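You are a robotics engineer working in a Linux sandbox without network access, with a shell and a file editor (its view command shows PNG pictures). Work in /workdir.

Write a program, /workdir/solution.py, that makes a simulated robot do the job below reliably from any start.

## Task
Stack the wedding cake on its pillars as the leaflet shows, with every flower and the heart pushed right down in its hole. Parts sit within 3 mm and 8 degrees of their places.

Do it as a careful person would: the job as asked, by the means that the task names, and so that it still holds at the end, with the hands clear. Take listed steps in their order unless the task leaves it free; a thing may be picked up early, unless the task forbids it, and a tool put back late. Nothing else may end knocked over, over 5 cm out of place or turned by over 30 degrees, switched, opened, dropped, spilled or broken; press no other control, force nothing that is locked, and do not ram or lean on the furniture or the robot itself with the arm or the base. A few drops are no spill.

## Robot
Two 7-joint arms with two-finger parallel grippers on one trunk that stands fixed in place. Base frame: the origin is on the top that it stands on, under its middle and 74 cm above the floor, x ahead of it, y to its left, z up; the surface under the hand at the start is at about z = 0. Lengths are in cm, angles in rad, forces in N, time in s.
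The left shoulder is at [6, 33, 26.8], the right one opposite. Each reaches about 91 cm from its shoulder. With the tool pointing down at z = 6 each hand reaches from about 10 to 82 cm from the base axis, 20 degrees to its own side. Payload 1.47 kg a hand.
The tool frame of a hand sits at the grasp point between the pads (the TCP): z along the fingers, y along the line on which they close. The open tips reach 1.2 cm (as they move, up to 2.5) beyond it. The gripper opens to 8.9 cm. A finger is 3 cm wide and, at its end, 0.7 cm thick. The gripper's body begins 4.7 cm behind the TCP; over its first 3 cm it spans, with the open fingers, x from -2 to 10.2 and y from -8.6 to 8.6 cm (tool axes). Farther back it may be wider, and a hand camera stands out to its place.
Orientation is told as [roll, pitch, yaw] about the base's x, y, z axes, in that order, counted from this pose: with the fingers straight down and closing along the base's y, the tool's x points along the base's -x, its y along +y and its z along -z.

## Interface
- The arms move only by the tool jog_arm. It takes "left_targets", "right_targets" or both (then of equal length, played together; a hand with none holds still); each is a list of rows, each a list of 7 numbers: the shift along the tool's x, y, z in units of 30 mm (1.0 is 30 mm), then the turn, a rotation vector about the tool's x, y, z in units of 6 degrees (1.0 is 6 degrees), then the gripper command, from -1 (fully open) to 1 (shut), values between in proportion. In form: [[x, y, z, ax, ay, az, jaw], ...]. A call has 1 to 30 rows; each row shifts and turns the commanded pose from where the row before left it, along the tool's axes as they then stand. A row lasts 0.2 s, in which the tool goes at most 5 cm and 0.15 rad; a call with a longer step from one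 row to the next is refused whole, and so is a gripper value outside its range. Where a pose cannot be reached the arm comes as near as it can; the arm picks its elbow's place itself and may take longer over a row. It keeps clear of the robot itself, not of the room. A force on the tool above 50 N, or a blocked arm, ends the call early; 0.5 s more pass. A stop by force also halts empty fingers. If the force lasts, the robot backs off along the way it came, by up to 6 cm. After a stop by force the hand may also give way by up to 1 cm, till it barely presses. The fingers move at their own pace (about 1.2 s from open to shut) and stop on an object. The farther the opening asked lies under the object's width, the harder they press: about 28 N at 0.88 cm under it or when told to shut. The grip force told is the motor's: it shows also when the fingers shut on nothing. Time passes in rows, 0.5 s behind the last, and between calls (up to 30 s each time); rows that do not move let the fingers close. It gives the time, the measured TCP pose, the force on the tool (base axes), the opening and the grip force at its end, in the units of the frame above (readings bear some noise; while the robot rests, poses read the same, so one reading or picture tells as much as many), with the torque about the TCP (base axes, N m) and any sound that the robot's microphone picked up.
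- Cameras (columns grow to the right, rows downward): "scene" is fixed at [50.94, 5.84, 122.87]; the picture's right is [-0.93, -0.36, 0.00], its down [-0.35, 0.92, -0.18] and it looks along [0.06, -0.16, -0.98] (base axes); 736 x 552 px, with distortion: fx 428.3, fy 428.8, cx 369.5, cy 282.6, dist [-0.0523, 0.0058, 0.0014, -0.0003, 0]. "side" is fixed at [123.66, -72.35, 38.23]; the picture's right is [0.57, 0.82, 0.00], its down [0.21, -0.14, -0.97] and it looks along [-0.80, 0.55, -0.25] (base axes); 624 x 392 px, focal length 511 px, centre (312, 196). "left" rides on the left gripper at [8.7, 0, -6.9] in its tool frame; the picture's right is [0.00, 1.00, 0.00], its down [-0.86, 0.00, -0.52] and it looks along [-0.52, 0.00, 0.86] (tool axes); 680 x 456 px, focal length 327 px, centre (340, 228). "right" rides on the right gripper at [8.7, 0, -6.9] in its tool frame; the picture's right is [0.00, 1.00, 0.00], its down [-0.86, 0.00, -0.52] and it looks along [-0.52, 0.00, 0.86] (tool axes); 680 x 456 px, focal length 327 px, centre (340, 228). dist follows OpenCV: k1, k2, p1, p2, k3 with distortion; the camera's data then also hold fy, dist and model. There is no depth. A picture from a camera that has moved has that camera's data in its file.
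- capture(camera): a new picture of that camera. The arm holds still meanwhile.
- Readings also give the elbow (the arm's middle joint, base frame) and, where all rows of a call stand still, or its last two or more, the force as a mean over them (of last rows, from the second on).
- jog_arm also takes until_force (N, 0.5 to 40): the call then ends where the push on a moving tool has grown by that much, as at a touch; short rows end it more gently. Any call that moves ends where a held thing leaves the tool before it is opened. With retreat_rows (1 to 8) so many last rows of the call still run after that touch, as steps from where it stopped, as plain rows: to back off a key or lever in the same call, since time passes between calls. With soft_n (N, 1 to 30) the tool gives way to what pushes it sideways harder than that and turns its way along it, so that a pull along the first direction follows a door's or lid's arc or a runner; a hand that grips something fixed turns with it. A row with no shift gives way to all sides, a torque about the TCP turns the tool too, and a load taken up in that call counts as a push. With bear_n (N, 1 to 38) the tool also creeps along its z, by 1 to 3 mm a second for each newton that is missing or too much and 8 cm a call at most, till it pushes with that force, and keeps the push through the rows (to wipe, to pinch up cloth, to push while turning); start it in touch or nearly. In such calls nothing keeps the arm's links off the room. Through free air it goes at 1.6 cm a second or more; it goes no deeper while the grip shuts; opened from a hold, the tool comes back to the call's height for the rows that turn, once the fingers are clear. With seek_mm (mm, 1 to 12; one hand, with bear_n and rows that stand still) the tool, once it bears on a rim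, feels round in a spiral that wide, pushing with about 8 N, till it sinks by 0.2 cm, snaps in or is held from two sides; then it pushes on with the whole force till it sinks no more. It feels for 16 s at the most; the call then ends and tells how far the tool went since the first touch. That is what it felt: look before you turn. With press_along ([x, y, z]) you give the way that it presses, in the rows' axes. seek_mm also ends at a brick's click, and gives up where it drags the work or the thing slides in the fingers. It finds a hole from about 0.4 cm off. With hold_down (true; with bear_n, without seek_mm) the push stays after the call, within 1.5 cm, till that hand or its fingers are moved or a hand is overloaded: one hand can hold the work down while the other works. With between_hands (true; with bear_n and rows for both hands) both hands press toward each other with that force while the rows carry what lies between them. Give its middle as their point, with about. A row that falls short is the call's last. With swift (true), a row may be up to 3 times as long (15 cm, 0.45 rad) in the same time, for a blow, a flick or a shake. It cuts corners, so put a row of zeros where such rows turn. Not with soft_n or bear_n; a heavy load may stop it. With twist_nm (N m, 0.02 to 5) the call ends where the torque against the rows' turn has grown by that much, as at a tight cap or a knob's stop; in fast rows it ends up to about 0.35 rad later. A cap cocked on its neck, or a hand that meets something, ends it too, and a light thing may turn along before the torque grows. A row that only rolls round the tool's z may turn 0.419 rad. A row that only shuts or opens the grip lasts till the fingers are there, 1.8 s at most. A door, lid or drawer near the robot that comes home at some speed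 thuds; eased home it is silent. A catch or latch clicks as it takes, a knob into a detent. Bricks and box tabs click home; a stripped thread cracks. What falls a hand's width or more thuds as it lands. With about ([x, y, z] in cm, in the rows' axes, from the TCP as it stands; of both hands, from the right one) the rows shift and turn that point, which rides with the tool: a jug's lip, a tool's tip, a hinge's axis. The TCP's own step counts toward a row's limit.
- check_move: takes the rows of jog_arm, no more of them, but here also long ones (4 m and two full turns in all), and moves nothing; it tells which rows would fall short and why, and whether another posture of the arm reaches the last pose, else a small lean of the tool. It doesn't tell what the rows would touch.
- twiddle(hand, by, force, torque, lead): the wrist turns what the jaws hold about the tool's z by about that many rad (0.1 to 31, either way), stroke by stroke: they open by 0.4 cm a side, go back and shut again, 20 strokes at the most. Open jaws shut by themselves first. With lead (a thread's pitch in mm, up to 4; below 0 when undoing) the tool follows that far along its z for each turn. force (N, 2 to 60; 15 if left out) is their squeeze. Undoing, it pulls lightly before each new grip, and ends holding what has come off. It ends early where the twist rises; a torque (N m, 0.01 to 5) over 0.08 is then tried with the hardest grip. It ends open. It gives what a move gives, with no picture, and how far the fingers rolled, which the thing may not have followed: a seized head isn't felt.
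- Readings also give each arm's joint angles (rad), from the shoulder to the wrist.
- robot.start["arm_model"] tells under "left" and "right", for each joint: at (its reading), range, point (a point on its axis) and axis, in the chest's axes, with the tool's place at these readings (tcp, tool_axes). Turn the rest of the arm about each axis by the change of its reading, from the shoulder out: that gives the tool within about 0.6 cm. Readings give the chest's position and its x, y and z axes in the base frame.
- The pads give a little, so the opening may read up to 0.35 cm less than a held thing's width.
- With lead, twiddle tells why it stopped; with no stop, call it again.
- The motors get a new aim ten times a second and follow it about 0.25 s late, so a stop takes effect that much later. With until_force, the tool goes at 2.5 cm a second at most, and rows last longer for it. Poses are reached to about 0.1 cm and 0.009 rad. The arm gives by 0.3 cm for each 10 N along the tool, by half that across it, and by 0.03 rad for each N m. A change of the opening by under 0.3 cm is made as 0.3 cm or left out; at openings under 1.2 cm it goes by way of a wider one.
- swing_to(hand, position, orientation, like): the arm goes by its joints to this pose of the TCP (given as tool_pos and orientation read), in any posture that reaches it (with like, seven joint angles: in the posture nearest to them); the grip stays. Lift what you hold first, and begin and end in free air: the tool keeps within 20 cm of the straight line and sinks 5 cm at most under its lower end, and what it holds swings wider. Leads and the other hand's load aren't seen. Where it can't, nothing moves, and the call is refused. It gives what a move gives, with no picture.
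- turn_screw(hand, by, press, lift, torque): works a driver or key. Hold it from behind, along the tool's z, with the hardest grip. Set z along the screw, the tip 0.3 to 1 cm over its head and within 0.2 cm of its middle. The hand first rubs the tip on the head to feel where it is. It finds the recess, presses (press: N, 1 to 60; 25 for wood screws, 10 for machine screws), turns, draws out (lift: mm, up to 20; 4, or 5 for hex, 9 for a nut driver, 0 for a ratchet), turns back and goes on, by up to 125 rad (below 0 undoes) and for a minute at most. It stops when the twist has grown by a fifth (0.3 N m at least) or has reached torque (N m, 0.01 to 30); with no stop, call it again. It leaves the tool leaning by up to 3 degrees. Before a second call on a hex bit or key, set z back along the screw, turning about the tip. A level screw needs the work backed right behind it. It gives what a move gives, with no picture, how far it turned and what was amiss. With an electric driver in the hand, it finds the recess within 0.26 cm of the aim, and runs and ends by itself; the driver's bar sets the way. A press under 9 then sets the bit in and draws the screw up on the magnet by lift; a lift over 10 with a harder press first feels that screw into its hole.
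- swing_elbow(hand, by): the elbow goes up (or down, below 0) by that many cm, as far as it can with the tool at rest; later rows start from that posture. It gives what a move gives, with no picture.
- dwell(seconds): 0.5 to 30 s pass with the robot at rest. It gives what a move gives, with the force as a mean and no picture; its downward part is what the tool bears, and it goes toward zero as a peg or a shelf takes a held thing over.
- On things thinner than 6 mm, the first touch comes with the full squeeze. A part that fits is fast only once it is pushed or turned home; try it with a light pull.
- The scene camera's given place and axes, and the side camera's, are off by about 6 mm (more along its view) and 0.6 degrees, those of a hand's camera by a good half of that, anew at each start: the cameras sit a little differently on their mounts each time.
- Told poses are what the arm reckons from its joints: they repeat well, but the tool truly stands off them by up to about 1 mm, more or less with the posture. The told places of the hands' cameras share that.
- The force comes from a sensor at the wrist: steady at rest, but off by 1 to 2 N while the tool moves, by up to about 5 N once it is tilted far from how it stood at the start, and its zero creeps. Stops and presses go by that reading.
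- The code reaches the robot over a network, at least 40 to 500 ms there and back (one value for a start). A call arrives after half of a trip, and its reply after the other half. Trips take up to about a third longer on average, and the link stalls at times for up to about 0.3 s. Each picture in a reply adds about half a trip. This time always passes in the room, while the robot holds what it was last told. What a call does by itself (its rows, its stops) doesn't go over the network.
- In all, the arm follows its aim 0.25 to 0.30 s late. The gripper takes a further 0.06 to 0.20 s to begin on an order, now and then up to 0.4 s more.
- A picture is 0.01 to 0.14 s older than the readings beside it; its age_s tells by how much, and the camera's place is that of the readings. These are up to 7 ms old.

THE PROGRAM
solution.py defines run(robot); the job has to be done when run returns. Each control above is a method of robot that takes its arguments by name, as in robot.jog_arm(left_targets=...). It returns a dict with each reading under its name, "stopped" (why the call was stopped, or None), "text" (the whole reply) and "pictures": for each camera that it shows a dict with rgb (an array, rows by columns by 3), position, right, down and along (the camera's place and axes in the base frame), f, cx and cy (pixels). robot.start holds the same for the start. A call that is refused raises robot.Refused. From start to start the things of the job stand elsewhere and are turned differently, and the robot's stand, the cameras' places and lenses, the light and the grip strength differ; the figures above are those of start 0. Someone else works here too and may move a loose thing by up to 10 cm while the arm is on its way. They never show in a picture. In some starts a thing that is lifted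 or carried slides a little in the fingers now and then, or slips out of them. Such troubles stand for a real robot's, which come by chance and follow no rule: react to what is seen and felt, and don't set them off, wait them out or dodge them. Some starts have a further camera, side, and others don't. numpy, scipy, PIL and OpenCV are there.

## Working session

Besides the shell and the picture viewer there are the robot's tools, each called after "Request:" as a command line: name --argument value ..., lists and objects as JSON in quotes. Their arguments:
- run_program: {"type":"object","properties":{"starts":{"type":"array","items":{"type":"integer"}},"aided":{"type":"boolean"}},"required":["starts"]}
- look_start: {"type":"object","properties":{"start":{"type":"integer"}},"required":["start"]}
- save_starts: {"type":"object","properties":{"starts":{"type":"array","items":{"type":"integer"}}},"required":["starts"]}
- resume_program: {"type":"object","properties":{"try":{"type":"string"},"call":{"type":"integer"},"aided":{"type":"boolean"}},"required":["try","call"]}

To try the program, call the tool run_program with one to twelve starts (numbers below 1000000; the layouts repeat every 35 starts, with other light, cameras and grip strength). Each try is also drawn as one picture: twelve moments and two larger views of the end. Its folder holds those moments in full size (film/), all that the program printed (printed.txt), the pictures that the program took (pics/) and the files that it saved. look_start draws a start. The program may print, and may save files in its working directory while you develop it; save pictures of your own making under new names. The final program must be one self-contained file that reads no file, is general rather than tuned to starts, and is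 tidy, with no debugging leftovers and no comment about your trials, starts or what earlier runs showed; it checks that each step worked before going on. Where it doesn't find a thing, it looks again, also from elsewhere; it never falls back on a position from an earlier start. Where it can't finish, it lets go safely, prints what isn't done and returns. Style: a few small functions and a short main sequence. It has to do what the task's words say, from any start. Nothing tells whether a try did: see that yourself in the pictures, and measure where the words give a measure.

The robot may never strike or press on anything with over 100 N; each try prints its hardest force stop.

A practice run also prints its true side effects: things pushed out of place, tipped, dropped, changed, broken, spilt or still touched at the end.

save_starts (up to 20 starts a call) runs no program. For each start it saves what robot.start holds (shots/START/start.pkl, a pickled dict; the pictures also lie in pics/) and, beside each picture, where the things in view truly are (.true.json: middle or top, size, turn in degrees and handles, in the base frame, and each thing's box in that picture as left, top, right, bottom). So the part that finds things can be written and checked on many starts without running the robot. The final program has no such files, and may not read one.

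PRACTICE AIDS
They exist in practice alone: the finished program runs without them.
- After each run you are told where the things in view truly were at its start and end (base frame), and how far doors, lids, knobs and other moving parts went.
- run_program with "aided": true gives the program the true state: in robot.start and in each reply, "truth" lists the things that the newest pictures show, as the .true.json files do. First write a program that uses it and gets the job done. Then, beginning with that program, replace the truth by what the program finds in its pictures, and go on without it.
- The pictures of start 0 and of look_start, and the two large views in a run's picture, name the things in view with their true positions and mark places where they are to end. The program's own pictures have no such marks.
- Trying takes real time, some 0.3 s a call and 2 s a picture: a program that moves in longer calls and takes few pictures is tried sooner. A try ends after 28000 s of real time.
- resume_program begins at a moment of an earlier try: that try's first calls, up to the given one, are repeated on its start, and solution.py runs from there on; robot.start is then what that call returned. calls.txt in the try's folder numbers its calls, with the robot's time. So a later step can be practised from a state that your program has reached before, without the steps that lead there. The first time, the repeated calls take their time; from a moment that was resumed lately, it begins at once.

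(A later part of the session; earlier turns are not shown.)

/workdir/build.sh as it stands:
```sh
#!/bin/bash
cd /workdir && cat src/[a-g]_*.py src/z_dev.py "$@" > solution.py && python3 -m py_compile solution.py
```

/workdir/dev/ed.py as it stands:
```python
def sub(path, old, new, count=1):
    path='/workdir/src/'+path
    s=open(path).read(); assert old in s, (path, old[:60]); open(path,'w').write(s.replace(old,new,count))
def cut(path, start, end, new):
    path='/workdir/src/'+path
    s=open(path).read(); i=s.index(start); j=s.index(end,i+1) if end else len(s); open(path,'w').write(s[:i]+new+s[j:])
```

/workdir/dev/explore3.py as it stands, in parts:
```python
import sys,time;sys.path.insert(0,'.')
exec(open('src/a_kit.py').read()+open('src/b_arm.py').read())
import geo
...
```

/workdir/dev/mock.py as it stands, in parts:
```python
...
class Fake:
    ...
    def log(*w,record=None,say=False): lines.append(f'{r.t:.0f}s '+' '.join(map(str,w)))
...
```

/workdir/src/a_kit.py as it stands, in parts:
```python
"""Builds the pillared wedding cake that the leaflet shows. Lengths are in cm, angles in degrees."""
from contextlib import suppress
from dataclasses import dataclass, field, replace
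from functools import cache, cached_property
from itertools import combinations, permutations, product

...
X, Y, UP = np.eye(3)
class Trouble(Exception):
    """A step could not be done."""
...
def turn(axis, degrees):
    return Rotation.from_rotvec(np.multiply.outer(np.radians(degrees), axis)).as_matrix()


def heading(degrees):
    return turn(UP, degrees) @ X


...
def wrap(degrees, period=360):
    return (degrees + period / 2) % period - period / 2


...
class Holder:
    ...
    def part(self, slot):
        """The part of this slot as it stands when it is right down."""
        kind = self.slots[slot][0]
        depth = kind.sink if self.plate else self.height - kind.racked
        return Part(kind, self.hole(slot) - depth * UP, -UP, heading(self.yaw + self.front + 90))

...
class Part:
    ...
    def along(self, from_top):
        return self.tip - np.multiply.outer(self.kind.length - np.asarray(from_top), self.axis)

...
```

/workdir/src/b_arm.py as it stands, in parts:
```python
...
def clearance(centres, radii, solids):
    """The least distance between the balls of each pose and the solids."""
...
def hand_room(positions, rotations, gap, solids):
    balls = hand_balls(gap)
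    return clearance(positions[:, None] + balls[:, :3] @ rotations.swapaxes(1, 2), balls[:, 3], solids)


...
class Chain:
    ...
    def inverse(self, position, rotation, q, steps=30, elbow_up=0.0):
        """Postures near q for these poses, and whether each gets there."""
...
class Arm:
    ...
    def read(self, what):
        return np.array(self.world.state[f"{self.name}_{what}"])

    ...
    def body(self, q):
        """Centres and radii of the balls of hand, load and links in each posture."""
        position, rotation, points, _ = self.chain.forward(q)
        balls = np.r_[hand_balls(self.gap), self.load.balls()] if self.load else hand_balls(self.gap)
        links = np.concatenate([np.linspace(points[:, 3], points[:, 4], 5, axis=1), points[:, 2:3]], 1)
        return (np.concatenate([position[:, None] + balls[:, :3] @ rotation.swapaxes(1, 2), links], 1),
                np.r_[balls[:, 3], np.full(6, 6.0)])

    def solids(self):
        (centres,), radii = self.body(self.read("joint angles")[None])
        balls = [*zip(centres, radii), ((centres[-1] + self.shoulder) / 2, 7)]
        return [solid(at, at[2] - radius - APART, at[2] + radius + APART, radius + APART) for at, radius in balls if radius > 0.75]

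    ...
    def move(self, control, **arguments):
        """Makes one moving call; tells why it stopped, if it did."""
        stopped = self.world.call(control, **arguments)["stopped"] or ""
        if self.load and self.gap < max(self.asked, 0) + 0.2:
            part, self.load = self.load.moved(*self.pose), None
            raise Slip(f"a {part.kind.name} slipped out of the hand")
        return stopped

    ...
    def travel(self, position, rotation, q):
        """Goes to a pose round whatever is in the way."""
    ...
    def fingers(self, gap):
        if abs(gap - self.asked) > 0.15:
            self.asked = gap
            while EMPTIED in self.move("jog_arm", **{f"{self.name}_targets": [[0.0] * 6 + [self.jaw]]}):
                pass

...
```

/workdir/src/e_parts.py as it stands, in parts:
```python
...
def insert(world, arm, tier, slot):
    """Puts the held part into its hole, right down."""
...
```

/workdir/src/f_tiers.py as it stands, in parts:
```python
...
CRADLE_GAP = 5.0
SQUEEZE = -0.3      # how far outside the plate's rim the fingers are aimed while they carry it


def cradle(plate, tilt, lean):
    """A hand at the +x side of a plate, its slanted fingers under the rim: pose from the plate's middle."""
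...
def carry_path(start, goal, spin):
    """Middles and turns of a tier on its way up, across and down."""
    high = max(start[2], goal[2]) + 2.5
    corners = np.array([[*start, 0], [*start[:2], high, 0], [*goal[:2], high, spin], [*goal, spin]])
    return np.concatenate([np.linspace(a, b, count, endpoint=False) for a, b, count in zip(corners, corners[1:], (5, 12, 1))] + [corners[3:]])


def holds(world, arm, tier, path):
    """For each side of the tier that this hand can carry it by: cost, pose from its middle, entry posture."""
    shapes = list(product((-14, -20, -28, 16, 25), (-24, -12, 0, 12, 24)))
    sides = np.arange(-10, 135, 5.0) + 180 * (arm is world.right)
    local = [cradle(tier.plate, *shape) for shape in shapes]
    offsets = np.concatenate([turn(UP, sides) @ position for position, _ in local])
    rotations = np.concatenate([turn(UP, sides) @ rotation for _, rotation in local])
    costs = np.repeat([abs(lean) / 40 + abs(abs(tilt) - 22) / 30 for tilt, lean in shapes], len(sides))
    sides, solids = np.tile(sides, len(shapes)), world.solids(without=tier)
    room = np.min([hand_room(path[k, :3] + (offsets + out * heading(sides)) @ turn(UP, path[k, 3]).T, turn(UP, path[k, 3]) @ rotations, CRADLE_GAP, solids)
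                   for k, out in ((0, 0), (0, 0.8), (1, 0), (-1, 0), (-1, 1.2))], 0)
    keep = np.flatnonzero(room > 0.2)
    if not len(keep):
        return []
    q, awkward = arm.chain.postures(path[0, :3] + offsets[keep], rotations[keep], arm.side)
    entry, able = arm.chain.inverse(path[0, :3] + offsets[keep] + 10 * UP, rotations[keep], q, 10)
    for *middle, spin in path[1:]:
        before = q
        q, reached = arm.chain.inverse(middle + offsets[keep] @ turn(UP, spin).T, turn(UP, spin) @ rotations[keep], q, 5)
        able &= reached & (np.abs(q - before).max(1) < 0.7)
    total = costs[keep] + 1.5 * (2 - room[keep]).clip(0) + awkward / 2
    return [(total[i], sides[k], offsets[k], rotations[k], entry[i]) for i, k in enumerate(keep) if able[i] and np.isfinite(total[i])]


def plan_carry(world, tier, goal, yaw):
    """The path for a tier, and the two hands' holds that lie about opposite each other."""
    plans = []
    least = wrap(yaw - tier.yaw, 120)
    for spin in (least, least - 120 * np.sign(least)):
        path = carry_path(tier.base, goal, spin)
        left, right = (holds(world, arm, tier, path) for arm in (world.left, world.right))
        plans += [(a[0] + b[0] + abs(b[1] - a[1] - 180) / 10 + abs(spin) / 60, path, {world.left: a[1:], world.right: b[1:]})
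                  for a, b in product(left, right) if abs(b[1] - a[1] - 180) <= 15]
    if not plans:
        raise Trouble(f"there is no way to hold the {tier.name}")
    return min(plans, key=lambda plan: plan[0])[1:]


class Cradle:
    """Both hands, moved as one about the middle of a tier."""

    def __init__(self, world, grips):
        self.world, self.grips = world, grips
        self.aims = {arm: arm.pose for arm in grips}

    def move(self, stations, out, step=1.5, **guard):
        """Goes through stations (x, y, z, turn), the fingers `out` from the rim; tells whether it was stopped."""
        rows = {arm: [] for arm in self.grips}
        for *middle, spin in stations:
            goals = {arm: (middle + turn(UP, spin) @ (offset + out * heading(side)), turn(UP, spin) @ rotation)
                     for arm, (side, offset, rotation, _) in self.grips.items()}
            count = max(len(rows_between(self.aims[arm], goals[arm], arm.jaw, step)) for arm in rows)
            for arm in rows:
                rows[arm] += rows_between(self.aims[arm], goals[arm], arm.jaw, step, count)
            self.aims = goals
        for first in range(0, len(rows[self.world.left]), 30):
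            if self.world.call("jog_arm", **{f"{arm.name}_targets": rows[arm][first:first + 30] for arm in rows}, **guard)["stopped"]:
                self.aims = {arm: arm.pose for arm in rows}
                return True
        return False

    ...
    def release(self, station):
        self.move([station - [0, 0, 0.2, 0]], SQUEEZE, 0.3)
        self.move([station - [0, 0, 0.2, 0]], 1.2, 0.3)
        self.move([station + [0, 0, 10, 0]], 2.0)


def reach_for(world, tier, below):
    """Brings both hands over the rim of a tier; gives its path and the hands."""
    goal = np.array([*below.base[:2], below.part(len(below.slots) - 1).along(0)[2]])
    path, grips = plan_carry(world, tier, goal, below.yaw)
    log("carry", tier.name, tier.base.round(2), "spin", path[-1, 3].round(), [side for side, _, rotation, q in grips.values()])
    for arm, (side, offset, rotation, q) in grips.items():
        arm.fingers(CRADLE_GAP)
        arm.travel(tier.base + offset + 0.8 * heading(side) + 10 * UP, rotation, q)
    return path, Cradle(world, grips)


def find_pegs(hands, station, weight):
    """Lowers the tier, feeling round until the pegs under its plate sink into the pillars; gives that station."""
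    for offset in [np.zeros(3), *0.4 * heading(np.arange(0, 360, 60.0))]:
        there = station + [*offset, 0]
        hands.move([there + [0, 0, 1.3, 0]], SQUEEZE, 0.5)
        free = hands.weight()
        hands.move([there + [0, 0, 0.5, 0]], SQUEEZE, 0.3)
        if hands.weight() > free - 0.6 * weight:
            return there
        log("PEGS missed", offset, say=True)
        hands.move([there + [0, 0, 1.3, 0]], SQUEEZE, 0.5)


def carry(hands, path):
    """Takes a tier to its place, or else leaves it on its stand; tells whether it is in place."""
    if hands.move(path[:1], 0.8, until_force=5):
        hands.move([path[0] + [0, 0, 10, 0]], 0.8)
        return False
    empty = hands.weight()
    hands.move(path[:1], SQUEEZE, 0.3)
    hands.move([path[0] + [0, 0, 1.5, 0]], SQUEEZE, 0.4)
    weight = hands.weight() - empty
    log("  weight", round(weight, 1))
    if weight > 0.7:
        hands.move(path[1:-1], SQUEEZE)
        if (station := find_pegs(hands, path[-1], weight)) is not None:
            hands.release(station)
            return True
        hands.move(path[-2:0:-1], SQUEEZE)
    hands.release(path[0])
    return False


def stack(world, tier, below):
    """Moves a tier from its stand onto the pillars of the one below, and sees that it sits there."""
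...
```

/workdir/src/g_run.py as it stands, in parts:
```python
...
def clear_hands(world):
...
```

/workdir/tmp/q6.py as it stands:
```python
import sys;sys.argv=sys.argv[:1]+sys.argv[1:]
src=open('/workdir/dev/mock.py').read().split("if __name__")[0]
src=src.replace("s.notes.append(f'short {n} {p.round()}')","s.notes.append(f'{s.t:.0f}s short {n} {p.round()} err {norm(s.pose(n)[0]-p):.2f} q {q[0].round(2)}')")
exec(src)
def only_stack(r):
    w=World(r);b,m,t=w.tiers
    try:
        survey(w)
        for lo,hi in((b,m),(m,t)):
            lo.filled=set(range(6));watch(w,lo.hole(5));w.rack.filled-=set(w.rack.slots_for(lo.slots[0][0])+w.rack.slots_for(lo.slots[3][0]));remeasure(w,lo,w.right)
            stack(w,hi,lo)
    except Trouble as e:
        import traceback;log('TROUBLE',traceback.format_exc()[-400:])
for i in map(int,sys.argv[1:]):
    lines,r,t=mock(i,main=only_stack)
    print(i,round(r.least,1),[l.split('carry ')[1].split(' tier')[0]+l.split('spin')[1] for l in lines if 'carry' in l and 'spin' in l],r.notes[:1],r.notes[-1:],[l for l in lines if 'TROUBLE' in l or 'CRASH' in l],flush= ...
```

```bash
cd /workdir && python3 - <<'EOF'
import sys;sys.path.insert(0,'dev')
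from ed import sub,cut
sub('b_arm.py','''    def solids(self):
        (centres,), radii = self.body(self.read("joint angles")[None])
''','''    def solids(self, q=None):
        """The arm, as it stands or in a posture, as something for the other arm to keep clear of."""
        (centres,), radii = self.body((self.read("joint angles") if q is None else q)[None])
''')
cut('f_tiers.py','def holds(','class Cradle','''def holds(world, arm, tier, path):
    """The holds by which this hand can carry a tier along a path."""
    shapes = list(product((-14, -20, -28, 16, 25), (-24, -12, 0, 12, 24)))
    sides = np.arange(-10, 135, 5.0) + 180 * (arm is world.right)
    local = [cradle(tier.plate, *shape) for shape in shapes]
    offsets = np.concatenate([turn(UP, sides) @ position for position, _ in local])
    rotations = np.concatenate([turn(UP, sides) @ rotation for _, rotation in local])
    costs = np.repeat([abs(lean) / 40 + abs(abs(tilt) - 22) / 30 for tilt, lean in shapes], len(sides))
    sides, solids = np.tile(sides, len(shapes)), world.solids(without=tier)

    def poses(station, out, rise=0, keep=slice(None)):
        spin = turn(UP, station[3])
        return station[:3] + rise * UP + (offsets + out * heading(sides))[keep] @ spin.T, spin @ rotations[keep]

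    room = np.min([hand_room(*poses(path[k], out), CRADLE_GAP, solids) for k, out in ((0, 0), (0, WIDE), (1, 0), (-1, 0), (-1, WIDER))], 0)
    keep = np.flatnonzero(room > 0.2)
    if not len(keep):
        return []
    q, awkward = arm.chain.postures(*poses(path[0], WIDE, 0, keep), arm.side)
    entry, able = arm.chain.inverse(*poses(path[0], WIDE, HAND_RISE, keep), q, 10)
    postures = [entry, q]
    for station, out, rise in [(station, 0, 0) for station in path] + [(path[-1], WIDER, HAND_RISE * share) for share in (0, 0.5, 1)]:
        q, reached = arm.chain.inverse(*poses(station, out, rise, keep), q, 5)
        able &= reached & (np.abs(q - postures[-1]).max(1) < 0.7)
        postures.append(q)
    postures = np.stack(postures, 1)
    elbow = postures[..., 3]
    costs = costs[keep] + 1.5 * (2 - room[keep]).clip(0) + awkward / 2 + 4 * np.maximum(elbow - 2.9, 0.9 - elbow).clip(0).max(1)
    return [Hold(costs[i], sides[k], offsets[k], rotations[k], postures[i]) for i, k in enumerate(keep) if able[i] and np.isfinite(costs[i])]


def plan_carry(world, tier, goal, yaw):
    """Paths for a tier, each with two holds that lie about opposite each other and keep the arms apart; the best first."""
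    plans, least = [], wrap(yaw - tier.yaw, 120)
    for spin in (least, least - 120 * np.sign(least)):
        path = carry_path(tier.base, goal, spin)
        plans += [(a.cost + b.cost + abs(b.side - a.side - 180) / 10 + abs(spin) / 60, path, a, b)
                  for a, b in product(holds(world, world.left, tier, path), holds(world, world.right, tier, path)) if abs(b.side - a.side - 180) <= 15]
    for cost, path, left, right in sorted(plans, key=lambda plan: plan[0]):
        if all(clearance(*world.right.body(q[None]), world.left.solids(other)) > 0 for q, other in zip(right.postures[::4], left.postures[::4])):
            log("carry", tier.name, tier.base.round(2), "spin", path[-1, 3].round(), left.side, right.side, "cost", round(cost, 1), "of", round(min(p[0] for p in plans), 1),
                [(h.postures[:, 3].min().round(1), h.postures[:, 3].max().round(1)) for h in (left, right)])
            yield path, {world.left: left, world.right: right}


''')
sub('f_tiers.py','''SQUEEZE = -0.3      # how far outside the plate's rim the fingers are aimed while they carry it
''','''HAND_RISE = 9                           # how far above the plate the hands begin and end
SQUEEZE, WIDE, WIDER = -0.3, 0.8, 1.3   # how far outside its rim the fingers carry it, come down and go up

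Hold = namedtuple("Hold", "cost side offset rotation postures")
''')
sub('a_kit.py','from contextlib','from collections import namedtuple\nfrom contextlib')
sub('f_tiers.py','''            goals = {arm: (middle + turn(UP, spin) @ (offset + out * heading(side)), turn(UP, spin) @ rotation)
                     for arm, (side, offset, rotation, _) in self.grips.items()}''','''            goals = {arm: (middle + turn(UP, spin) @ (hold.offset + out * heading(hold.side)), turn(UP, spin) @ hold.rotation)
                     for arm, hold in self.grips.items()}''')
sub('f_tiers.py','''        self.move([station - [0, 0, 0.2, 0]], 1.2, 0.3)
        self.move([station + [0, 0, 10, 0]], 2.0)''','''        self.move([station - [0, 0, 0.2, 0]], WIDER, 0.3)
        self.move([station + [0, 0, HAND_RISE, 0]], WIDER + 0.5)''')
cut('f_tiers.py','def reach_for(','def find_pegs','''def reach_for(world, tier, below):
    """Brings both hands over the rim of a tier; gives its path and the hands."""
    goal = np.array([*below.base[:2], below.part(len(below.slots) - 1).along(0)[2]])
    for arm in (world.left, world.right):
        arm.fingers(CRADLE_GAP)
    for (path, grips), order in product(islice(plan_carry(world, tier, goal, below.yaw), 0, 30, 10), (1, -1)):
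        try:
            for arm, hold in list(grips.items())[::order]:
                arm.travel(tier.base + hold.offset + WIDE * heading(hold.side) + HAND_RISE * UP, hold.rotation, hold.postures[0])
            return path, Cradle(world, grips)
        except Trouble as trouble:
            log("  other order", trouble, say=True)
            clear_hands(world)
    raise Trouble(f"there is no way to hold the {tier.name}")


''')
sub('a_kit.py','combinations, permutations','combinations, islice, permutations')
sub('f_tiers.py','''    if hands.move(path[:1], 0.8, until_force=5):
        hands.move([path[0] + [0, 0, 10, 0]], 0.8)''','''    if hands.move(path[:1], WIDE, until_force=5):
        hands.move([path[0] + [0, 0, HAND_RISE, 0]], WIDE)''')
EOF
./build.sh; sed -i "s/\[l.split('carry ')\[1\].split(' tier')\[0\]+l.split('spin')\[1\] for l in lines if 'carry' in l and 'spin' in l\]/[l.split('spin')[1] for l in lines if 'carry' in l and 'spin' in l][::3],[l for l in lines if 'order' in l]/" tmp/q6.py; (python3 tmp/q6.py 21 15 18 > tmp/ma.txt &); python3 tmp/q6.py 10 3 16 29; cat tmp/ma.txt
```

```text
10 8.0 [' -2.0 45.0 235.0 cost 2.7 of 2.7 [(1.4, 2.7), (2.1, 2.9)]', ' -2.0 45.0 235.0 cost 2.8 of 2.7 [(1.4, 2.8), (2.1, 2.9)]', ' -2.0 40.0 235.0 cost 2.9 of 2.7 [(1.2, 2.6), (2.1, 2.9)]', ' -2.0 50.0 235.0 cost 3.0 of 2.7 [(1.1, 2.6), (2.1, 2.9)]', ' -2.0 50.0 235.0 cost 3.0 of 2.7 [(1.1, 2.6), (2.1, 2.9)]', ' -2.0 50.0 235.0 cost 3.0 of 2.7 [(1.0, 2.6), (2.1, 2.9)]', ' -2.0 45.0 235.0 cost 3.1 of 2.7 [(0.9, 2.6), (2.1, 2.9)]', ' -2.0 130.0 310.0 cost 3.1 of 2.7 [(2.3, 3.0), (1.9, 2.7)]', ' -2.0 45.0 235.0 cost 3.2 of 2.7 [(0.9, 2.5), (2.1, 2.9)]', ' -2.0 40.0 230.0 cost 3.2 of 2.7 [(1.3, 2.7), (2.6, 3.1)]', ' -2.0 45.0 225.0 cost 0.6 of 0.6 [(1.0, 2.8), (2.1, 2.7)]',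 ' -2.0 45.0 225.0 cost 0.9 of 0.6 [(1.0, 2.9), (2.0, 2.6)]', ' -2.0 50.0 230.0 cost 1.1 of 0.6 [(1.2, 2.9), (2.0, 2.5)]', ' -2.0 50.0 225.0 cost 1.3 of 0.6 [(1.2, 2.9), (2.1, 2.7)]', ' -2.0 45.0 230.0 cost 1.3 of 0.6 [(1.0, 2.8), (2.1, 2.6)]', ' -2.0 50.0 230.0 cost 1.4 of 0.6 [(1.1, 3.0), (2.1, 2.6)]', ' -2.0 50.0 225.0 cost 1.4 of 0.6 [(1.2, 2.9), (2.0, 2.6)]', ' -2.0 45.0 220.0 cost 1.5 of 0.6 [(1.0, 2.8), (2.0, 2.7)]', ' -2.0 40.0 220.0 cost 1.5 of 0.6 [(0.9, 2.9), (2.0, 2.7)]', ' -2.0 45.0 230.0 cost 1.5 of 0.6 [(1.0, 2.9), (2.0, 2.5)]'] [] [] [] []
3 7.2 [' 80.0 45.0 225.0 cost 2.9 of 2.9 [(2.3, 2.7), (1.3, 2.9)]', ' 80.0 40.0 220.0 cost 3.1 of 2.9 [(2.2, 2.5), (1.4, 2.9)]', ' 80.0 45.0 225.0 cost 3.1 of 2.9 [(2.3, 2.5), (1.3, 2.9)]', ' 80.0 45.0 225.0 cost 3.3 of 2.9 [(2.3, 2.5), (1.3, 2.9)]', ' 80.0 40.0 220.0 cost 3.3 of 2.9 [(2.1, 2.5), (1.4, 2.9)]', ' 80.0 40.0 225.0 cost 3.4 of 2.9 [(2.2, 2.5), (1.3, 2.9)]', ' 80.0 35.0 215.0 cost 3.4 of 2.9 [(2.3, 2.6), (1.4, 2.9)]', ' 80.0 50.0 230.0 cost 3.5 of 2.9 [(2.5, 2.7), (1.2, 2.9)]', ' 80.0 35.0 215.0 cost 3.5 of 2.9 [(2.2, 2.4), (1.4, 2.9)]', ' 80.0 40.0 220.0 cost 3.5 of 2.9 [(2.3, 2.4), (1.4, 2.9)]', ' 80.0 50.0 230.0 cost 1.8 of 1.8 [(2.1, 2.8), (1.2, 2.2)]', ' 80.0 50.0 230.0 cost 2.1 of 1.8 [(2.0, 2.9), (1.2, 2.1)]', ' 80.0 55.0 235.0 cost 2.3 of 1.8 [(2.1, 2.8), (1.1, 2.2)]', ' 80.0 50.0 235.0 cost 2.6 of 1.8 [(2.1, 2.8), (1.1, 2.2)]', ' 80.0 50.0 230.0 cost 2.6 of 1.8 [(2.1, 2.8), (1.5, 2.3)]', ' 80.0 50.0 235.0 cost 2.7 of 1.8 [(2.0, 2.9), (1.1, 2.2)]', ' 80.0 50.0 230.0 cost 2.7 of 1.8 [(2.0, 2.9), (1.5, 2.3)]', ' 80.0 55.0 230.0 cost 2.7 of 1.8 [(2.1, 2.8), (1.2, 2.1)]', ' -40.0 105.0 285.0 cost 2.8 of 1.8 [(0.9, 3.1), (1.9, 2.3)]', ' 80.0 40.0 220.0 cost 2.8 of 1.8 [(1.8, 2.7), (1.4, 2.1)]'] [] [] [] []
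16 6.9 [' -8.0 45.0 235.0 cost 2.3 of 2.3 [(1.3, 2.7), (2.2, 2.9)]', ' -8.0 45.0 235.0 cost 2.6 of 2.3 [(1.4, 2.8), (2.2, 2.9)]', ' -8.0 55.0 235.0 cost 2.8 of 2.3 [(1.2, 2.7), (2.2, 2.9)]', ' -8.0 45.0 240.0 cost 2.8 of 2.3 [(1.3, 2.7), (2.2, 2.8)]', ' -8.0 50.0 235.0 cost 2.9 of 2.3 [(1.1, 2.6), (2.2, 2.9)]', ' -8.0 45.0 235.0 cost 2.9 of 2.3 [(1.3, 2.7), (2.2, 2.9)]', ' -8.0 50.0 235.0 cost 3.0 of 2.3 [(1.5, 2.8), (2.2, 2.9)]', ' -8.0 45.0 240.0 cost 3.1 of 2.3 [(1.4, 2.8), (2.2, 2.8)]', ' -8.0 45.0 235.0 cost 3.1 of 2.3 [(1.3, 2.7), (2.7, 3.1)]', ' -8.0 55.0 240.0 cost 3.2 of 2.3 [(1.2, 2.7), (2.2, 2.8)]', ' -8.0 50.0 230.0 cost 0.7 of 0.7 [(1.2, 2.9), (2.1, 2.7)]', ' -8.0 45.0 225.0 cost 1.1 of 0.7 [(1.0, 2.9), (2.0, 2.7)]', ' -8.0 45.0 225.0 cost 1.3 of 0.7 [(1.0, 2.9), (1.8, 2.6)]', ' -8.0 45.0 225.0 cost 1.4 of 0.7 [(1.0, 2.9), (1.9, 2.7)]', ' -8.0 45.0 225.0 cost 1.5 of 0.7 [(1.0, 2.9), (2.2, 2.8)]', ' -8.0 45.0 230.0 cost 1.5 of 0.7 [(1.0, 2.9), (2.0, 2.6)]', ' -8.0 45.0 225.0 cost 1.6 of 0.7 [(1.1, 3.0), (1.9, 2.6)]', ' -8.0 55.0 235.0 cost 1.7 of 0.7 [(1.3, 3.0), (2.0, 2.6)]', ' -8.0 50.0 230.0 cost 1.7 of 0.7 [(1.2, 2.9), (1.9, 2.7)]', ' -8.0 45.0 225.0 cost 1.7 of 0.7 [(1.0, 2.9), (1.9, 2.8)]'] [] [] [] []
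29 5.9 [' -2.0 130.0 310.0 cost 2.7 of 2.7 [(2.3, 3.0), (1.6, 2.5)]', ' -2.0 130.0 310.0 cost 2.8 of 2.7 [(2.3, 3.0), (1.6, 2.5)]', ' -2.0 45.0 240.0 cost 2.9 of 2.7 [(1.4, 2.8), (2.0, 2.9)]', ' -2.0 125.0 305.0 cost 2.9 of 2.7 [(2.3, 3.1), (1.7, 2.6)]', ' -2.0 60.0 240.0 cost 3.0 of 2.7 [(1.3, 2.8), (2.0, 2.9)]', ' -2.0 55.0 240.0 cost 3.1 of 2.7 [(1.2, 2.7), (2.0, 2.9)]', ' -2.0 125.0 305.0 cost 3.1 of 2.7 [(2.3, 3.1), (1.9, 2.7)]', ' -2.0 130.0 305.0 cost 3.2 of 2.7 [(2.3, 3.0), (1.7, 2.6)]', ' -2.0 45.0 240.0 cost 3.2 of 2.7 [(1.0, 2.6), (2.0, 2.9)]', ' -2.0 50.0 240.0 cost 3.3 of 2.7 [(1.0, 2.6), (2.0, 2.9)]', ' -2.0 50.0 230.0 cost 0.8 of 0.8 [(1.2, 2.9), (2.1, 2.6)]', ' -2.0 45.0 225.0 cost 1.1 of 0.8 [(1.0, 2.9), (2.0, 2.6)]', ' -2.0 45.0 225.0 cost 1.3 of 0.8 [(1.0, 2.9), (1.7, 2.5)]', ' -2.0 50.0 230.0 cost 1.4 of 0.8 [(1.2, 3.1), (2.0, 2.5)]', ' -2.0 50.0 230.0 cost 1.5 of 0.8 [(1.2, 2.9), (2.2, 2.5)]', ' -2.0 50.0 225.0 cost 1.5 of 0.8 [(1.2, 2.9), (1.9, 2.5)]', ' -2.0 45.0 225.0 cost 1.6 of 0.8 [(1.1, 3.0), (1.9, 2.5)]', ' -2.0 55.0 235.0 cost 1.7 of 0.8 [(1.3, 3.0), (2.1, 2.6)]', ' -2.0 45.0 230.0 cost 1.7 of 0.8 [(1.0, 2.9), (2.2, 2.7)]', ' -2.0 50.0 235.0 cost 1.7 of 0.8 [(1.2, 2.9), (2.1, 2.4)]'] [] [] [] []
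21 6.6 [' 0.0 -5.0 170.0 cost 4.2 of 4.0 [(1.3, 2.6), (2.1, 2.6)]', ' 0.0 -5.0 170.0 cost 4.3 of 4.0 [(1.3, 2.6), (2.1, 2.6)]', ' 0.0 -5.0 170.0 cost 4.6 of 4.0 [(1.1, 2.5), (2.1, 2.6)]', ' 0.0 0.0 170.0 cost 4.7 of 4.0 [(1.4, 2.7), (2.1, 2.6)]', ' 0.0 -5.0 170.0 cost 4.8 of 4.0 [(1.1, 2.5), (2.1, 2.6)]', ' 0.0 0.0 170.0 cost 4.8 of 4.0 [(1.4, 2.7), (2.1, 2.6)]', ' 0.0 -10.0 170.0 cost 4.8 of 4.0 [(1.2, 2.6), (2.1, 2.6)]', ' 0.0 -10.0 170.0 cost 4.9 of 4.0 [(1.2, 2.6), (2.1, 2.6)]', ' 0.0 5.0 175.0 cost 5.0 of 4.0 [(1.5, 2.7), (1.9, 2.5)]', ' 0.0 -5.0 175.0 cost 5.0 of 4.0 [(1.6, 2.7), (1.9, 2.5)]', ' 2.0 45.0 225.0 cost 0.6 of 0.6 [(1.6, 2.9), (1.9, 2.8)]', ' 2.0 40.0 220.0 cost 1.0 of 0.6 [(1.5, 2.9), (1.9, 2.8)]', ' 2.0 45.0 225.0 cost 1.3 of 0.6 [(1.6, 3.0), (1.8, 2.7)]', ' 2.0 45.0 225.0 cost 1.3 of 0.6 [(1.6, 2.9), (2.1, 2.7)]', ' 2.0 40.0 225.0 cost 1.4 of 0.6 [(1.5, 2.9), (1.8, 2.7)]', ' 2.0 50.0 230.0 cost 1.5 of 0.6 [(1.7, 2.9), (2.0, 2.8)]', ' 2.0 40.0 220.0 cost 1.5 of 0.6 [(1.5, 3.0), (1.9, 2.8)]', ' 2.0 50.0 230.0 cost 1.5 of 0.6 [(1.7, 2.9), (2.1, 2.7)]', ' 2.0 50.0 225.0 cost 1.6 of 0.6 [(1.7, 2.9), (1.9, 2.8)]', ' 2.0 40.0 225.0 cost 1.6 of 0.6 [(1.5, 2.9), (2.0, 2.9)]'] [] [] [] []
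15 5.4 [' 90.0 -10.0 170.0 cost 3.0 of 3.0 [(2.3, 2.5), (2.2, 2.9)]', ' 90.0 -5.0 170.0 cost 3.4 of 3.0 [(2.1, 2.5), (2.2, 2.8)]', ' 90.0 -5.0 170.0 cost 3.5 of 3.0 [(2.3, 2.5), (2.2, 2.9)]', ' 90.0 -5.0 170.0 cost 3.7 of 3.0 [(2.3, 2.5), (2.2, 2.8)]', ' 90.0 -5.0 170.0 cost 3.7 of 3.0 [(2.1, 2.5), (2.2, 2.9)]', ' 90.0 -5.0 170.0 cost 3.9 of 3.0 [(2.1, 2.5), (2.2, 2.8)]', ' 90.0 -5.0 170.0 cost 3.9 of 3.0 [(2.3, 2.5), (2.2, 2.9)]', ' 90.0 0.0 170.0 cost 4.0 of 3.0 [(2.2, 2.5), (2.2, 2.8)]', ' 90.0 0.0 170.0 cost 4.0 of 3.0 [(2.3, 2.6), (2.2, 2.9)]', ' 90.0 0.0 180.0 cost 4.1 of 3.0 [(2.2, 2.5), (2.1, 2.8)]', ' 90.0 40.0 220.0 cost 2.2 of 2.2 [(2.2, 2.7), (1.5, 2.3)]', ' 90.0 40.0 220.0 cost 2.2 of 2.2 [(2.2, 2.7), (1.6, 2.2)]', ' -30.0 50.0 225.0 cost 2.3 of 2.2 [(1.0, 2.9), (1.8, 2.6)]', ' -30.0 50.0 225.0 cost 2.3 of 2.2 [(1.0, 2.9), (1.7, 2.5)]', ' 90.0 45.0 225.0 cost 2.3 of 2.2 [(2.2, 2.7), (1.5, 2.2)]', ' -30.0 100.0 280.0 cost 2.4 of 2.2 [(1.4, 3.0), (1.7, 2.4)]', ' -30.0 45.0 225.0 cost 2.4 of 2.2 [(0.8, 2.8), (1.8, 2.6)]', ' -30.0 95.0 275.0 cost 2.4 of 2.2 [(1.2, 3.0), (1.9, 2.5)]', ' -30.0 50.0 230.0 cost 2.5 of 2.2 [(1.0, 2.9), (1.8, 2.5)]', ' -30.0 50.0 230.0 cost 2.5 of 2.2 [(1.1, 3.0), (1.9, 2.6)]'] [] [] [] []
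18 8.2 [' -1.0 130.0 310.0 cost 2.9 of 2.9 [(2.3, 3.0), (1.9, 2.7)]', ' -1.0 125.0 305.0 cost 2.9 of 2.9 [(2.3, 3.0), (1.9, 2.8)]', ' -1.0 125.0 305.0 cost 2.9 of 2.9 [(2.3, 3.0), (2.0, 2.8)]', ' -1.0 45.0 235.0 cost 3.0 of 2.9 [(1.5, 2.8), (2.1, 2.9)]', ' -1.0 125.0 305.0 cost 3.0 of 2.9 [(2.3, 3.0), (2.0, 2.8)]', ' -1.0 120.0 300.0 cost 3.1 of 2.9 [(2.3, 3.1), (2.0, 2.8)]', ' -1.0 120.0 300.0 cost 3.1 of 2.9 [(2.3, 3.1), (2.0, 2.8)]', ' -1.0 45.0 235.0 cost 3.2 of 2.9 [(1.4, 2.8), (2.1, 2.9)]', ' -1.0 55.0 240.0 cost 3.2 of 2.9 [(1.3, 2.7), (2.0, 2.9)]', ' -1.0 50.0 235.0 cost 3.2 of 2.9 [(1.2, 2.7), (2.1, 2.9)]', ' -1.0 45.0 225.0 cost 0.5 of 0.5 [(1.1, 2.9), (2.1, 2.6)]', ' -1.0 45.0 225.0 cost 0.9 of 0.5 [(1.1, 3.0), (2.1, 2.6)]', ' -1.0 50.0 230.0 cost 1.1 of 0.5 [(1.2, 2.9), (2.0, 2.5)]', ' -1.0 45.0 225.0 cost 1.3 of 0.5 [(1.1, 3.0), (2.2, 2.8)]', ' -1.0 45.0 230.0 cost 1.3 of 0.5 [(1.1, 2.9), (2.0, 2.5)]', ' -1.0 40.0 220.0 cost 1.3 of 0.5 [(0.9, 2.8), (1.9, 2.6)]', ' -1.0 40.0 225.0 cost 1.4 of 0.5 [(0.9, 2.8), (2.1, 2.6)]', ' -1.0 45.0 225.0 cost 1.4 of 0.5 [(1.1, 2.9), (2.1, 2.5)]', ' -1.0 50.0 225.0 cost 1.5 of 0.5 [(1.2, 2.9), (2.0, 2.6)]', ' -1.0 45.0 230.0 cost 1.5 of 0.5 [(1.1, 2.9), (2.1, 2.5)]'] [] [] [] []
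```

```bash
cd /workdir && python3 - <<'EOF'
import sys;sys.path.insert(0,'dev')
from ed import sub,cut
cut('f_tiers.py','''            log("carry", tier.name''','''            yield path''','')
sub('f_tiers.py','''            return path, Cradle(world, grips)''','''            log("carry", tier.name, tier.base.round(2), "spin", path[-1, 3].round(), [(h.side, h.cost.round(1)) for h in grips.values()])
            return path, Cradle(world, grips)''')
sub('f_tiers.py','for cost, path, left, right in','for _, path, left, right in')
EOF
./build.sh; (timeout 560 python3 dev/mock.py 21 15 > tmp/ma.txt 2>&1 &) ; timeout 560 python3 dev/mock_strays.py real 2>&1 | cut -c1-160 | tail -22; cat tmp/ma.txt | cut -c1-200
```

```text
(4, 15, 83.15, -19.2, -107) sim 56 cpu 6 []  2.78 axis [-0.99  0. -0.1 ] z [ 0.22  0.42 -0.88] | 41s push 3 depth 2.01 of 2.01  2.4
(7, 15, 84.3, -24.1, -147) sim 44 cpu 6 []  1.63 axis [-1.  0.  0.03] z [ 0.28  0.19 -0.94] | 41s push 3 depth 2.9 of 2.4  2.4
(7, 15, 84, -24.5, -135) sim 55 cpu 6 []  1.77 axis [-0.99 -0. -0.1 ] z [ 0.32  0.34 -0.88] | 40s push 3 depth 2.04 of 2.04  2.4
(8, 15, 77, -18.9, -117) sim 47 cpu 6 []  1.53 axis [-0.95 -0.  0.31] z [ 0.01  0.07 -1.  ] | 44s push 3 depth 2.9 of 2.4  2.4
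(10, 15, 79.6, -26.2, -122) sim 46 cpu 6 []  1.61 axis [-0.98 -0.  0.17] z [ 0.09  0.18 -0.98] | 43s push 3 depth 2.9 of 2.4  2.4
(17, 15, 82.1, -25, -116) sim 47 cpu 6 []  2.56 axis [-0.98 -0.  0.17] z [ 0.16  0.15 -0.98] | 44s push 3 depth 2.9 of 2.4  2.4
(21, 15, 77.1, -19.1, 13) sim 51 cpu 6 []  1.64 axis [0.53 0. 0.85] z [ 0.58  0.14 -0.81] | 40s push 3 depth 1.49 of 1.49  2.4
(24, 15, 73.9, -16.8, -103) sim 44 cpu 6 []  1.57 axis [-0.95 -0.  0.31] z [-0.  0.07 -1.  ] | 41s push 3 depth 2.9 of 2.4  2.4
(28, 15, 75.6, -17.8, -167) sim 47 cpu 6 []  1.35 axis [-0.95 -0.  0.31] z [ 0.06  0.02 -1.  ] | 43s push 3 depth 2.9 of 2.4  2.4
(21, 15, 57.2, -10.7, 'up') sim 45 cpu 6 []  0.17 axis [0. 0. 1.] z [ 0.  0. -1.] | 42s push 3 depth 2.9 of 2.4  2.4
(10, 15, 71, -24, 'up') sim 43 cpu 6 []  2.12 axis [0. 0. 1.] z [ 0.  0. -1.] | 39s push 3 depth 2.9 of 2.4  2.4
(17, 15, 73.1, -17.5, 'up') sim 42 cpu 6 []  0.12 axis [0. 0. 1.] z [ 0.  0. -1.] | 39s push 3 depth 2.9 of 2.4  2.4
21 sim 610 cpu 31 least 6.6 [] []
15 sim 610 cpu 31 least 5.4 [] []
```

Request:
run_program --starts '[40,52,56,63]'

```text
start 40: the program ran to its end; ended at 283 s after 190 calls; force stops 0; side effects: none; picture: runs/014_start40/film.png
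truly, at the start (base frame, cm): bottom cake tier middle [49.3, -6.2, 4.4], turned 135.0 degrees; large sugar rose middle [69.4, -36.6, 3.6], turned 135.0 degrees; large sugar rose middle [65.2, -32.4, 3.6], turned 135.0 degrees; large sugar rose middle [61.0, -28.1, 3.6], turned 135.0 degrees; long cake pillar middle [65.5, -40.6, 7.4], turned 135.0 degrees; long cake pillar middle [61.2, -36.3, 7.4], turned 135.0 degrees; long cake pillar middle [57.0, -32.1, 7.4], turned 135.0 degrees; middle cake tier middle [22.4, 6.8, 7.0], turned 135.0 degrees; small sugar rose middle [73.4, -32.7, 3.4], turned 135.0 degrees; small sugar rose middle [69.2, -28.4, 3.4], turned 135.0 degrees; small sugar rose middle [64.9, -24.2, 3.4], turned 135.0 degrees; short cake pillar middle [60.7, -19.9, 6.6], turned 135.0 degrees; short cake pillar middle [56.7, -23.9, 6.6], turned 135.0 degrees; short cake pillar middle [52.7, -27.9, 6.6], turned 135.0 degrees; top cake tier middle [24.7, 27.0, 6.7], turned 135.0 degrees; yellow sugar daisy middle [80.1, -19.7, 2.0], turned -129.0 degrees
truly, at the end (base frame, cm): bottom cake tier middle [49.2, -6.2, 4.4], turned 135.0 degrees; large sugar rose middle [54.5, -0.9, 8.7], turned 136.0 degrees; large sugar rose middle [42.0, -4.2, 8.7], turned 136.0 degrees; large sugar rose middle [51.2, -13.4, 8.7], turned 143.0 degrees; long cake pillar middle [47.7, -0.4, 7.8], turned 135.0 degrees; long cake pillar middle [55.0, -7.7, 7.8], turned 135.0 degrees; long cake pillar middle [45.0, -10.4, 7.8], turned 135.0 degrees; middle cake tier middle [22.4, 6.8, 7.0], turned 135.0 degrees; small sugar rose middle [73.4, -32.7, 3.4], turned 135.0 degrees; small sugar rose middle [69.2, -28.4, 3.4], turned 135.0 degrees; small sugar rose middle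 [64.9, -24.2, 3.4], turned 135.0 degrees; short cake pillar middle [60.7, -19.9, 6.6], turned 135.0 degrees; short cake pillar middle [56.7, -23.9, 6.6], turned 135.0 degrees; short cake pillar middle [52.7, -27.9, 6.6], turned 135.0 degrees; top cake tier middle [24.7, 27.0, 6.7], turned 135.0 degrees; yellow sugar daisy middle [80.1, -19.7, 2.0], turned -129.0 degrees
[139|p40|204s|11m]   placed False False [-26.84  12.92 -10.35] 0.5
[155|p44|228s|12m]   placed False False [-26.87  12.93 -10.35] 0.4
[170|p48|251s|14m]   placed False False [-26.82  12.91 -10.35] 0.5
[185|p52|274s|15m]   placed False False [-26.84  12.95 -10.35] 0.4
Stopped: the middle tier cannot be set on its pillars.
Not done: the middle tier is not on its pillars.
Not done: the middle tier lacks small rose, small rose, small rose, short pillar, short pillar, short pillar.
Not done: the top tier is not on its pillars.
Not done: the top tier lacks daisy, daisy, daisy, heart.
[190|p53|283s|15m] end

start 52: the program ran to its end; ended at 351 s after 201 calls; force stops 0; side effects: none; picture: runs/014_start52/film.png
truly, at the start (base frame, cm): bottom cake tier middle [46.9, -6.3, 4.4], turned 142.0 degrees; large sugar rose middle [69.4, -36.6, 3.6], turned 135.0 degrees; large sugar rose middle [65.2, -32.4, 3.6], turned 135.0 degrees; large sugar rose middle [61.0, -28.1, 3.6], turned 135.0 degrees; long cake pillar middle [65.5, -40.6, 7.4], turned 135.0 degrees; long cake pillar middle [61.2, -36.3, 7.4], turned 135.0 degrees; long cake pillar middle [57.0, -32.1, 7.4], turned 135.0 degrees; middle cake tier middle [20.4, 8.7, 7.0], turned 132.0 degrees; small sugar rose middle [69.9, -8.8, 2.2], turned -154.0 degrees; small sugar rose middle [69.2, -28.4, 3.4], turned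 135.0 degrees; small sugar rose middle [64.9, -24.2, 3.4], turned 135.0 degrees; short cake pillar middle [60.7, -19.9, 6.6], turned 135.0 degrees; short cake pillar middle [56.7, -23.9, 6.6], turned 135.0 degrees; short cake pillar middle [52.7, -27.9, 6.6], turned 135.0 degrees; top cake tier middle [23.8, 28.7, 6.7], turned 132.0 degrees; yellow sugar daisy middle [81.4, -26.2, 0.8], turned -151.0 degrees
truly, at the end (base frame, cm): bottom cake tier middle [46.9, -6.3, 4.4], turned 142.0 degrees; large sugar rose middle [51.6, -0.4, 8.7], turned 135.0 degrees; large sugar rose middle [39.5, -5.2, 8.7], turned 135.0 degrees; large sugar rose middle [49.6, -13.3, 8.7], turned 136.0 degrees; long cake pillar middle [44.6, -0.7, 7.8], turned 125.0 degrees; long cake pillar middle [52.8, -7.2, 7.8], turned 149.0 degrees; long cake pillar middle [43.1, -11.0, 7.8], turned 135.0 degrees; middle cake tier middle [20.4, 8.7, 7.0], turned 132.0 degrees; small sugar rose middle [69.9, -8.8, 2.2], turned -154.0 degrees; small sugar rose middle [69.2, -28.4, 3.4], turned 135.0 degrees; small sugar rose middle [64.9, -24.2, 3.4], turned 135.0 degrees; short cake pillar middle [60.7, -19.9, 6.6], turned 135.0 degrees; short cake pillar middle [56.7, -23.9, 6.6], turned 135.0 degrees; short cake pillar middle [52.7, -27.9, 6.6], turned 135.0 degrees; top cake tier middle [23.8, 28.7, 6.7], turned 132.0 degrees; yellow sugar daisy middle [81.4, -26.2, 0.8], turned -151.0 degrees
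[142|p40|234s|13m]   placed False False [-26.42  15.04 -10.35] -9.2
[160|p44|269s|14m]   placed False False [-26.43  15.06 -10.35] -9.2
[178|p48|305s|16m]   placed False False [-26.45  15.06 -10.35] -9.2
[196|p52|341s|18m]   placed False False [-26.44  15.04 -10.35] -9.2
Stopped: the middle tier cannot be set on its pillars.
Not done: the middle tier is not on its pillars.
Not done: the middle tier lacks small rose, small rose, small rose, short pillar, short pillar, short pillar.
Not done: the top tier is not on its pillars.
Not done: the top tier lacks daisy, daisy, daisy, heart.
[201|p53|351s|19m] end

start 56: the program ran to its end; ended at 306 s after 198 calls; force stops 0; side effects: none; picture: runs/014_start56/film.png
truly, at the start (base frame, cm): bottom cake tier middle [35.4, -9.8, 4.4], turned 136.0 degrees; large sugar rose middle [62.4, -36.6, 3.6], turned 135.0 degrees; large sugar rose middle [58.1, -32.4, 3.6], turned 135.0 degrees; large sugar rose middle [53.9, -28.1, 3.6], turned 135.0 degrees; long cake pillar middle [58.4, -40.6, 7.4], turned 135.0 degrees; long cake pillar middle [54.2, -36.3, 7.4], turned 135.0 degrees; long cake pillar middle [49.9, -32.1, 7.4], turned 135.0 degrees; middle cake tier middle [16.6, 6.9, 7.0], turned 136.0 degrees; small sugar rose middle [66.3, -32.7, 3.4], turned 135.0 degrees; small sugar rose middle [62.1, -28.4, 3.4], turned 135.0 degrees; small sugar rose middle [57.8, -24.2, 3.4], turned 135.0 degrees; short cake pillar middle [53.6, -19.9, 6.6], turned 135.0 degrees; short cake pillar middle [49.6, -23.9, 6.6], turned 135.0 degrees; short cake pillar middle [45.7, -27.9, 6.6], turned 135.0 degrees; top cake tier middle [19.6, 26.7, 6.7], turned 134.0 degrees; yellow sugar daisy middle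 [57.2, -10.7, 2.0], turned 59.0 degrees
truly, at the end (base frame, cm): bottom cake tier middle [35.4, -9.8, 4.4], turned 136.0 degrees; large sugar rose middle [40.6, -4.4, 8.7], turned 136.0 degrees; large sugar rose middle [28.1, -7.9, 8.7], turned 136.0 degrees; large sugar rose middle [37.4, -16.9, 8.7], turned 135.0 degrees; long cake pillar middle [33.7, -4.0, 7.8], turned 135.0 degrees; long cake pillar middle [41.2, -11.3, 7.8], turned 134.0 degrees; long cake pillar middle [31.2, -14.1, 7.8], turned 135.0 degrees; middle cake tier middle [16.6, 6.9, 7.0], turned 136.0 degrees; small sugar rose middle [66.3, -32.7, 3.4], turned 135.0 degrees; small sugar rose middle [62.1, -28.4, 3.4], turned 135.0 degrees; small sugar rose middle [57.8, -24.2, 3.4], turned 135.0 degrees; short cake pillar middle [53.6, -19.9, 6.6], turned 135.0 degrees; short cake pillar middle [49.6, -23.9, 6.6], turned 135.0 degrees; short cake pillar middle [45.7, -27.9, 6.6], turned 135.0 degrees; top cake tier middle [19.6, 26.7, 6.7], turned 134.0 degrees; yellow sugar daisy middle [57.2, -10.7, 2.0], turned 59.0 degrees
[142|p40|210s|11m]   placed False False [-18.85  16.72 -10.35] 0.2
[159|p44|240s|13m]   placed False False [-18.82  16.7  -10.35] 0.2
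[176|p48|270s|14m]   placed False False [-18.8   16.71 -10.35] 0.2
[193|p52|297s|16m]   placed False False [-18.81  16.7  -10.35] 0.2
Stopped: the middle tier cannot be set on its pillars.
Not done: the middle tier is not on its pillars.
Not done: the middle tier lacks small rose, small rose, small rose, short pillar, short pillar, short pillar.
Not done: the top tier is not on its pillars.
Not done: the top tier lacks daisy, daisy, daisy, heart.
[198|p53|306s|16m] end

start 63: the program ran to its end; ended at 335 s after 195 calls; force stops 0; side effects: none; picture: runs/014_start63/film.png
truly, at the start (base frame, cm): bottom cake tier middle [42.7, -10.0, 4.4], turned 133.0 degrees; large sugar rose middle [69.4, -36.6, 3.6], turned 135.0 degrees; large sugar rose middle [65.2, -32.4, 3.6], turned 135.0 degrees; large sugar rose middle [61.0, -28.1, 3.6], turned 135.0 degrees; long cake pillar middle [65.5, -40.6, 7.4], turned 135.0 degrees; long cake pillar middle [61.2, -36.3, 7.4], turned 135.0 degrees; long cake pillar middle [57.0, -32.1, 7.4], turned 135.0 degrees; middle cake tier middle [22.8, 6.7, 7.0], turned 137.0 degrees; small sugar rose middle [62.4, -43.9, 2.2], turned 154.0 degrees; small sugar rose middle [69.2, -28.4, 3.4], turned 135.0 degrees; small sugar rose middle [64.9, -24.2, 3.4], turned 135.0 degrees; short cake pillar middle [60.7, -19.9, 6.6], turned 135.0 degrees; short cake pillar middle [56.7, -23.9, 6.6], turned 135.0 degrees; short cake pillar middle [52.7, -27.9, 6.6], turned 135.0 degrees; top cake tier middle [24.6, 26.9, 6.7], turned 137.0 degrees; yellow sugar daisy middle [77.4, -28.7, 3.2], turned 135.0 degrees
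truly, at the end (base frame, cm): bottom cake tier middle [42.7, -10.0, 4.4], turned 133.0 degrees; large sugar rose middle [48.1, -4.9, 8.7], turned 135.0 degrees; large sugar rose middle [35.5, -7.8, 8.7], turned 137.0 degrees; large sugar rose middle [44.3, -17.3, 8.7], turned 135.0 degrees; long cake pillar middle [41.4, -4.2, 7.8], turned 135.0 degrees; long cake pillar middle [48.4, -11.9, 7.8], turned 135.0 degrees; long cake pillar middle [38.3, -14.1, 7.8], turned 134.0 degrees; middle cake tier middle [22.8, 6.7, 7.0], turned 137.0 degrees; small sugar rose middle [62.4, -43.9, 2.2], turned 154.0 degrees; small sugar rose middle [69.2, -28.4, 3.4], turned 135.0 degrees; small sugar rose middle [64.9, -24.2, 3.4], turned 135.0 degrees; short cake pillar middle [60.7, -19.9, 6.6], turned 135.0 degrees; short cake pillar middle [56.7, -23.9, 6.6], turned 135.0 degrees; short cake pillar middle [52.7, -27.9, 6.6], turned 135.0 degrees; top cake tier middle [24.6, 26.9, 6.7], turned 137.0 degrees; yellow sugar daisy middle [77.4, -28.7, 3.2], turned 135.0 degrees
[145|p40|240s|13m]   placed False False [-20.01  16.66 -10.35] 3.6
[160|p44|269s|14m]   placed False False [-20.    16.63 -10.35] 3.6
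[175|p48|296s|16m]   placed False False [-20.02  16.65 -10.35] 3.6
[190|p52|324s|17m]   placed False False [-20.02  16.66 -10.35] 3.6
Stopped: the middle tier cannot be set on its pillars.
Not done: the middle tier is not on its pillars.
Not done: the middle tier lacks small rose, small rose, small rose, short pillar, short pillar, short pillar.
Not done: the top tier is not on its pillars.
Not done: the top tier lacks daisy, daisy, daisy, heart.
[195|p53|334s|18m] end
```

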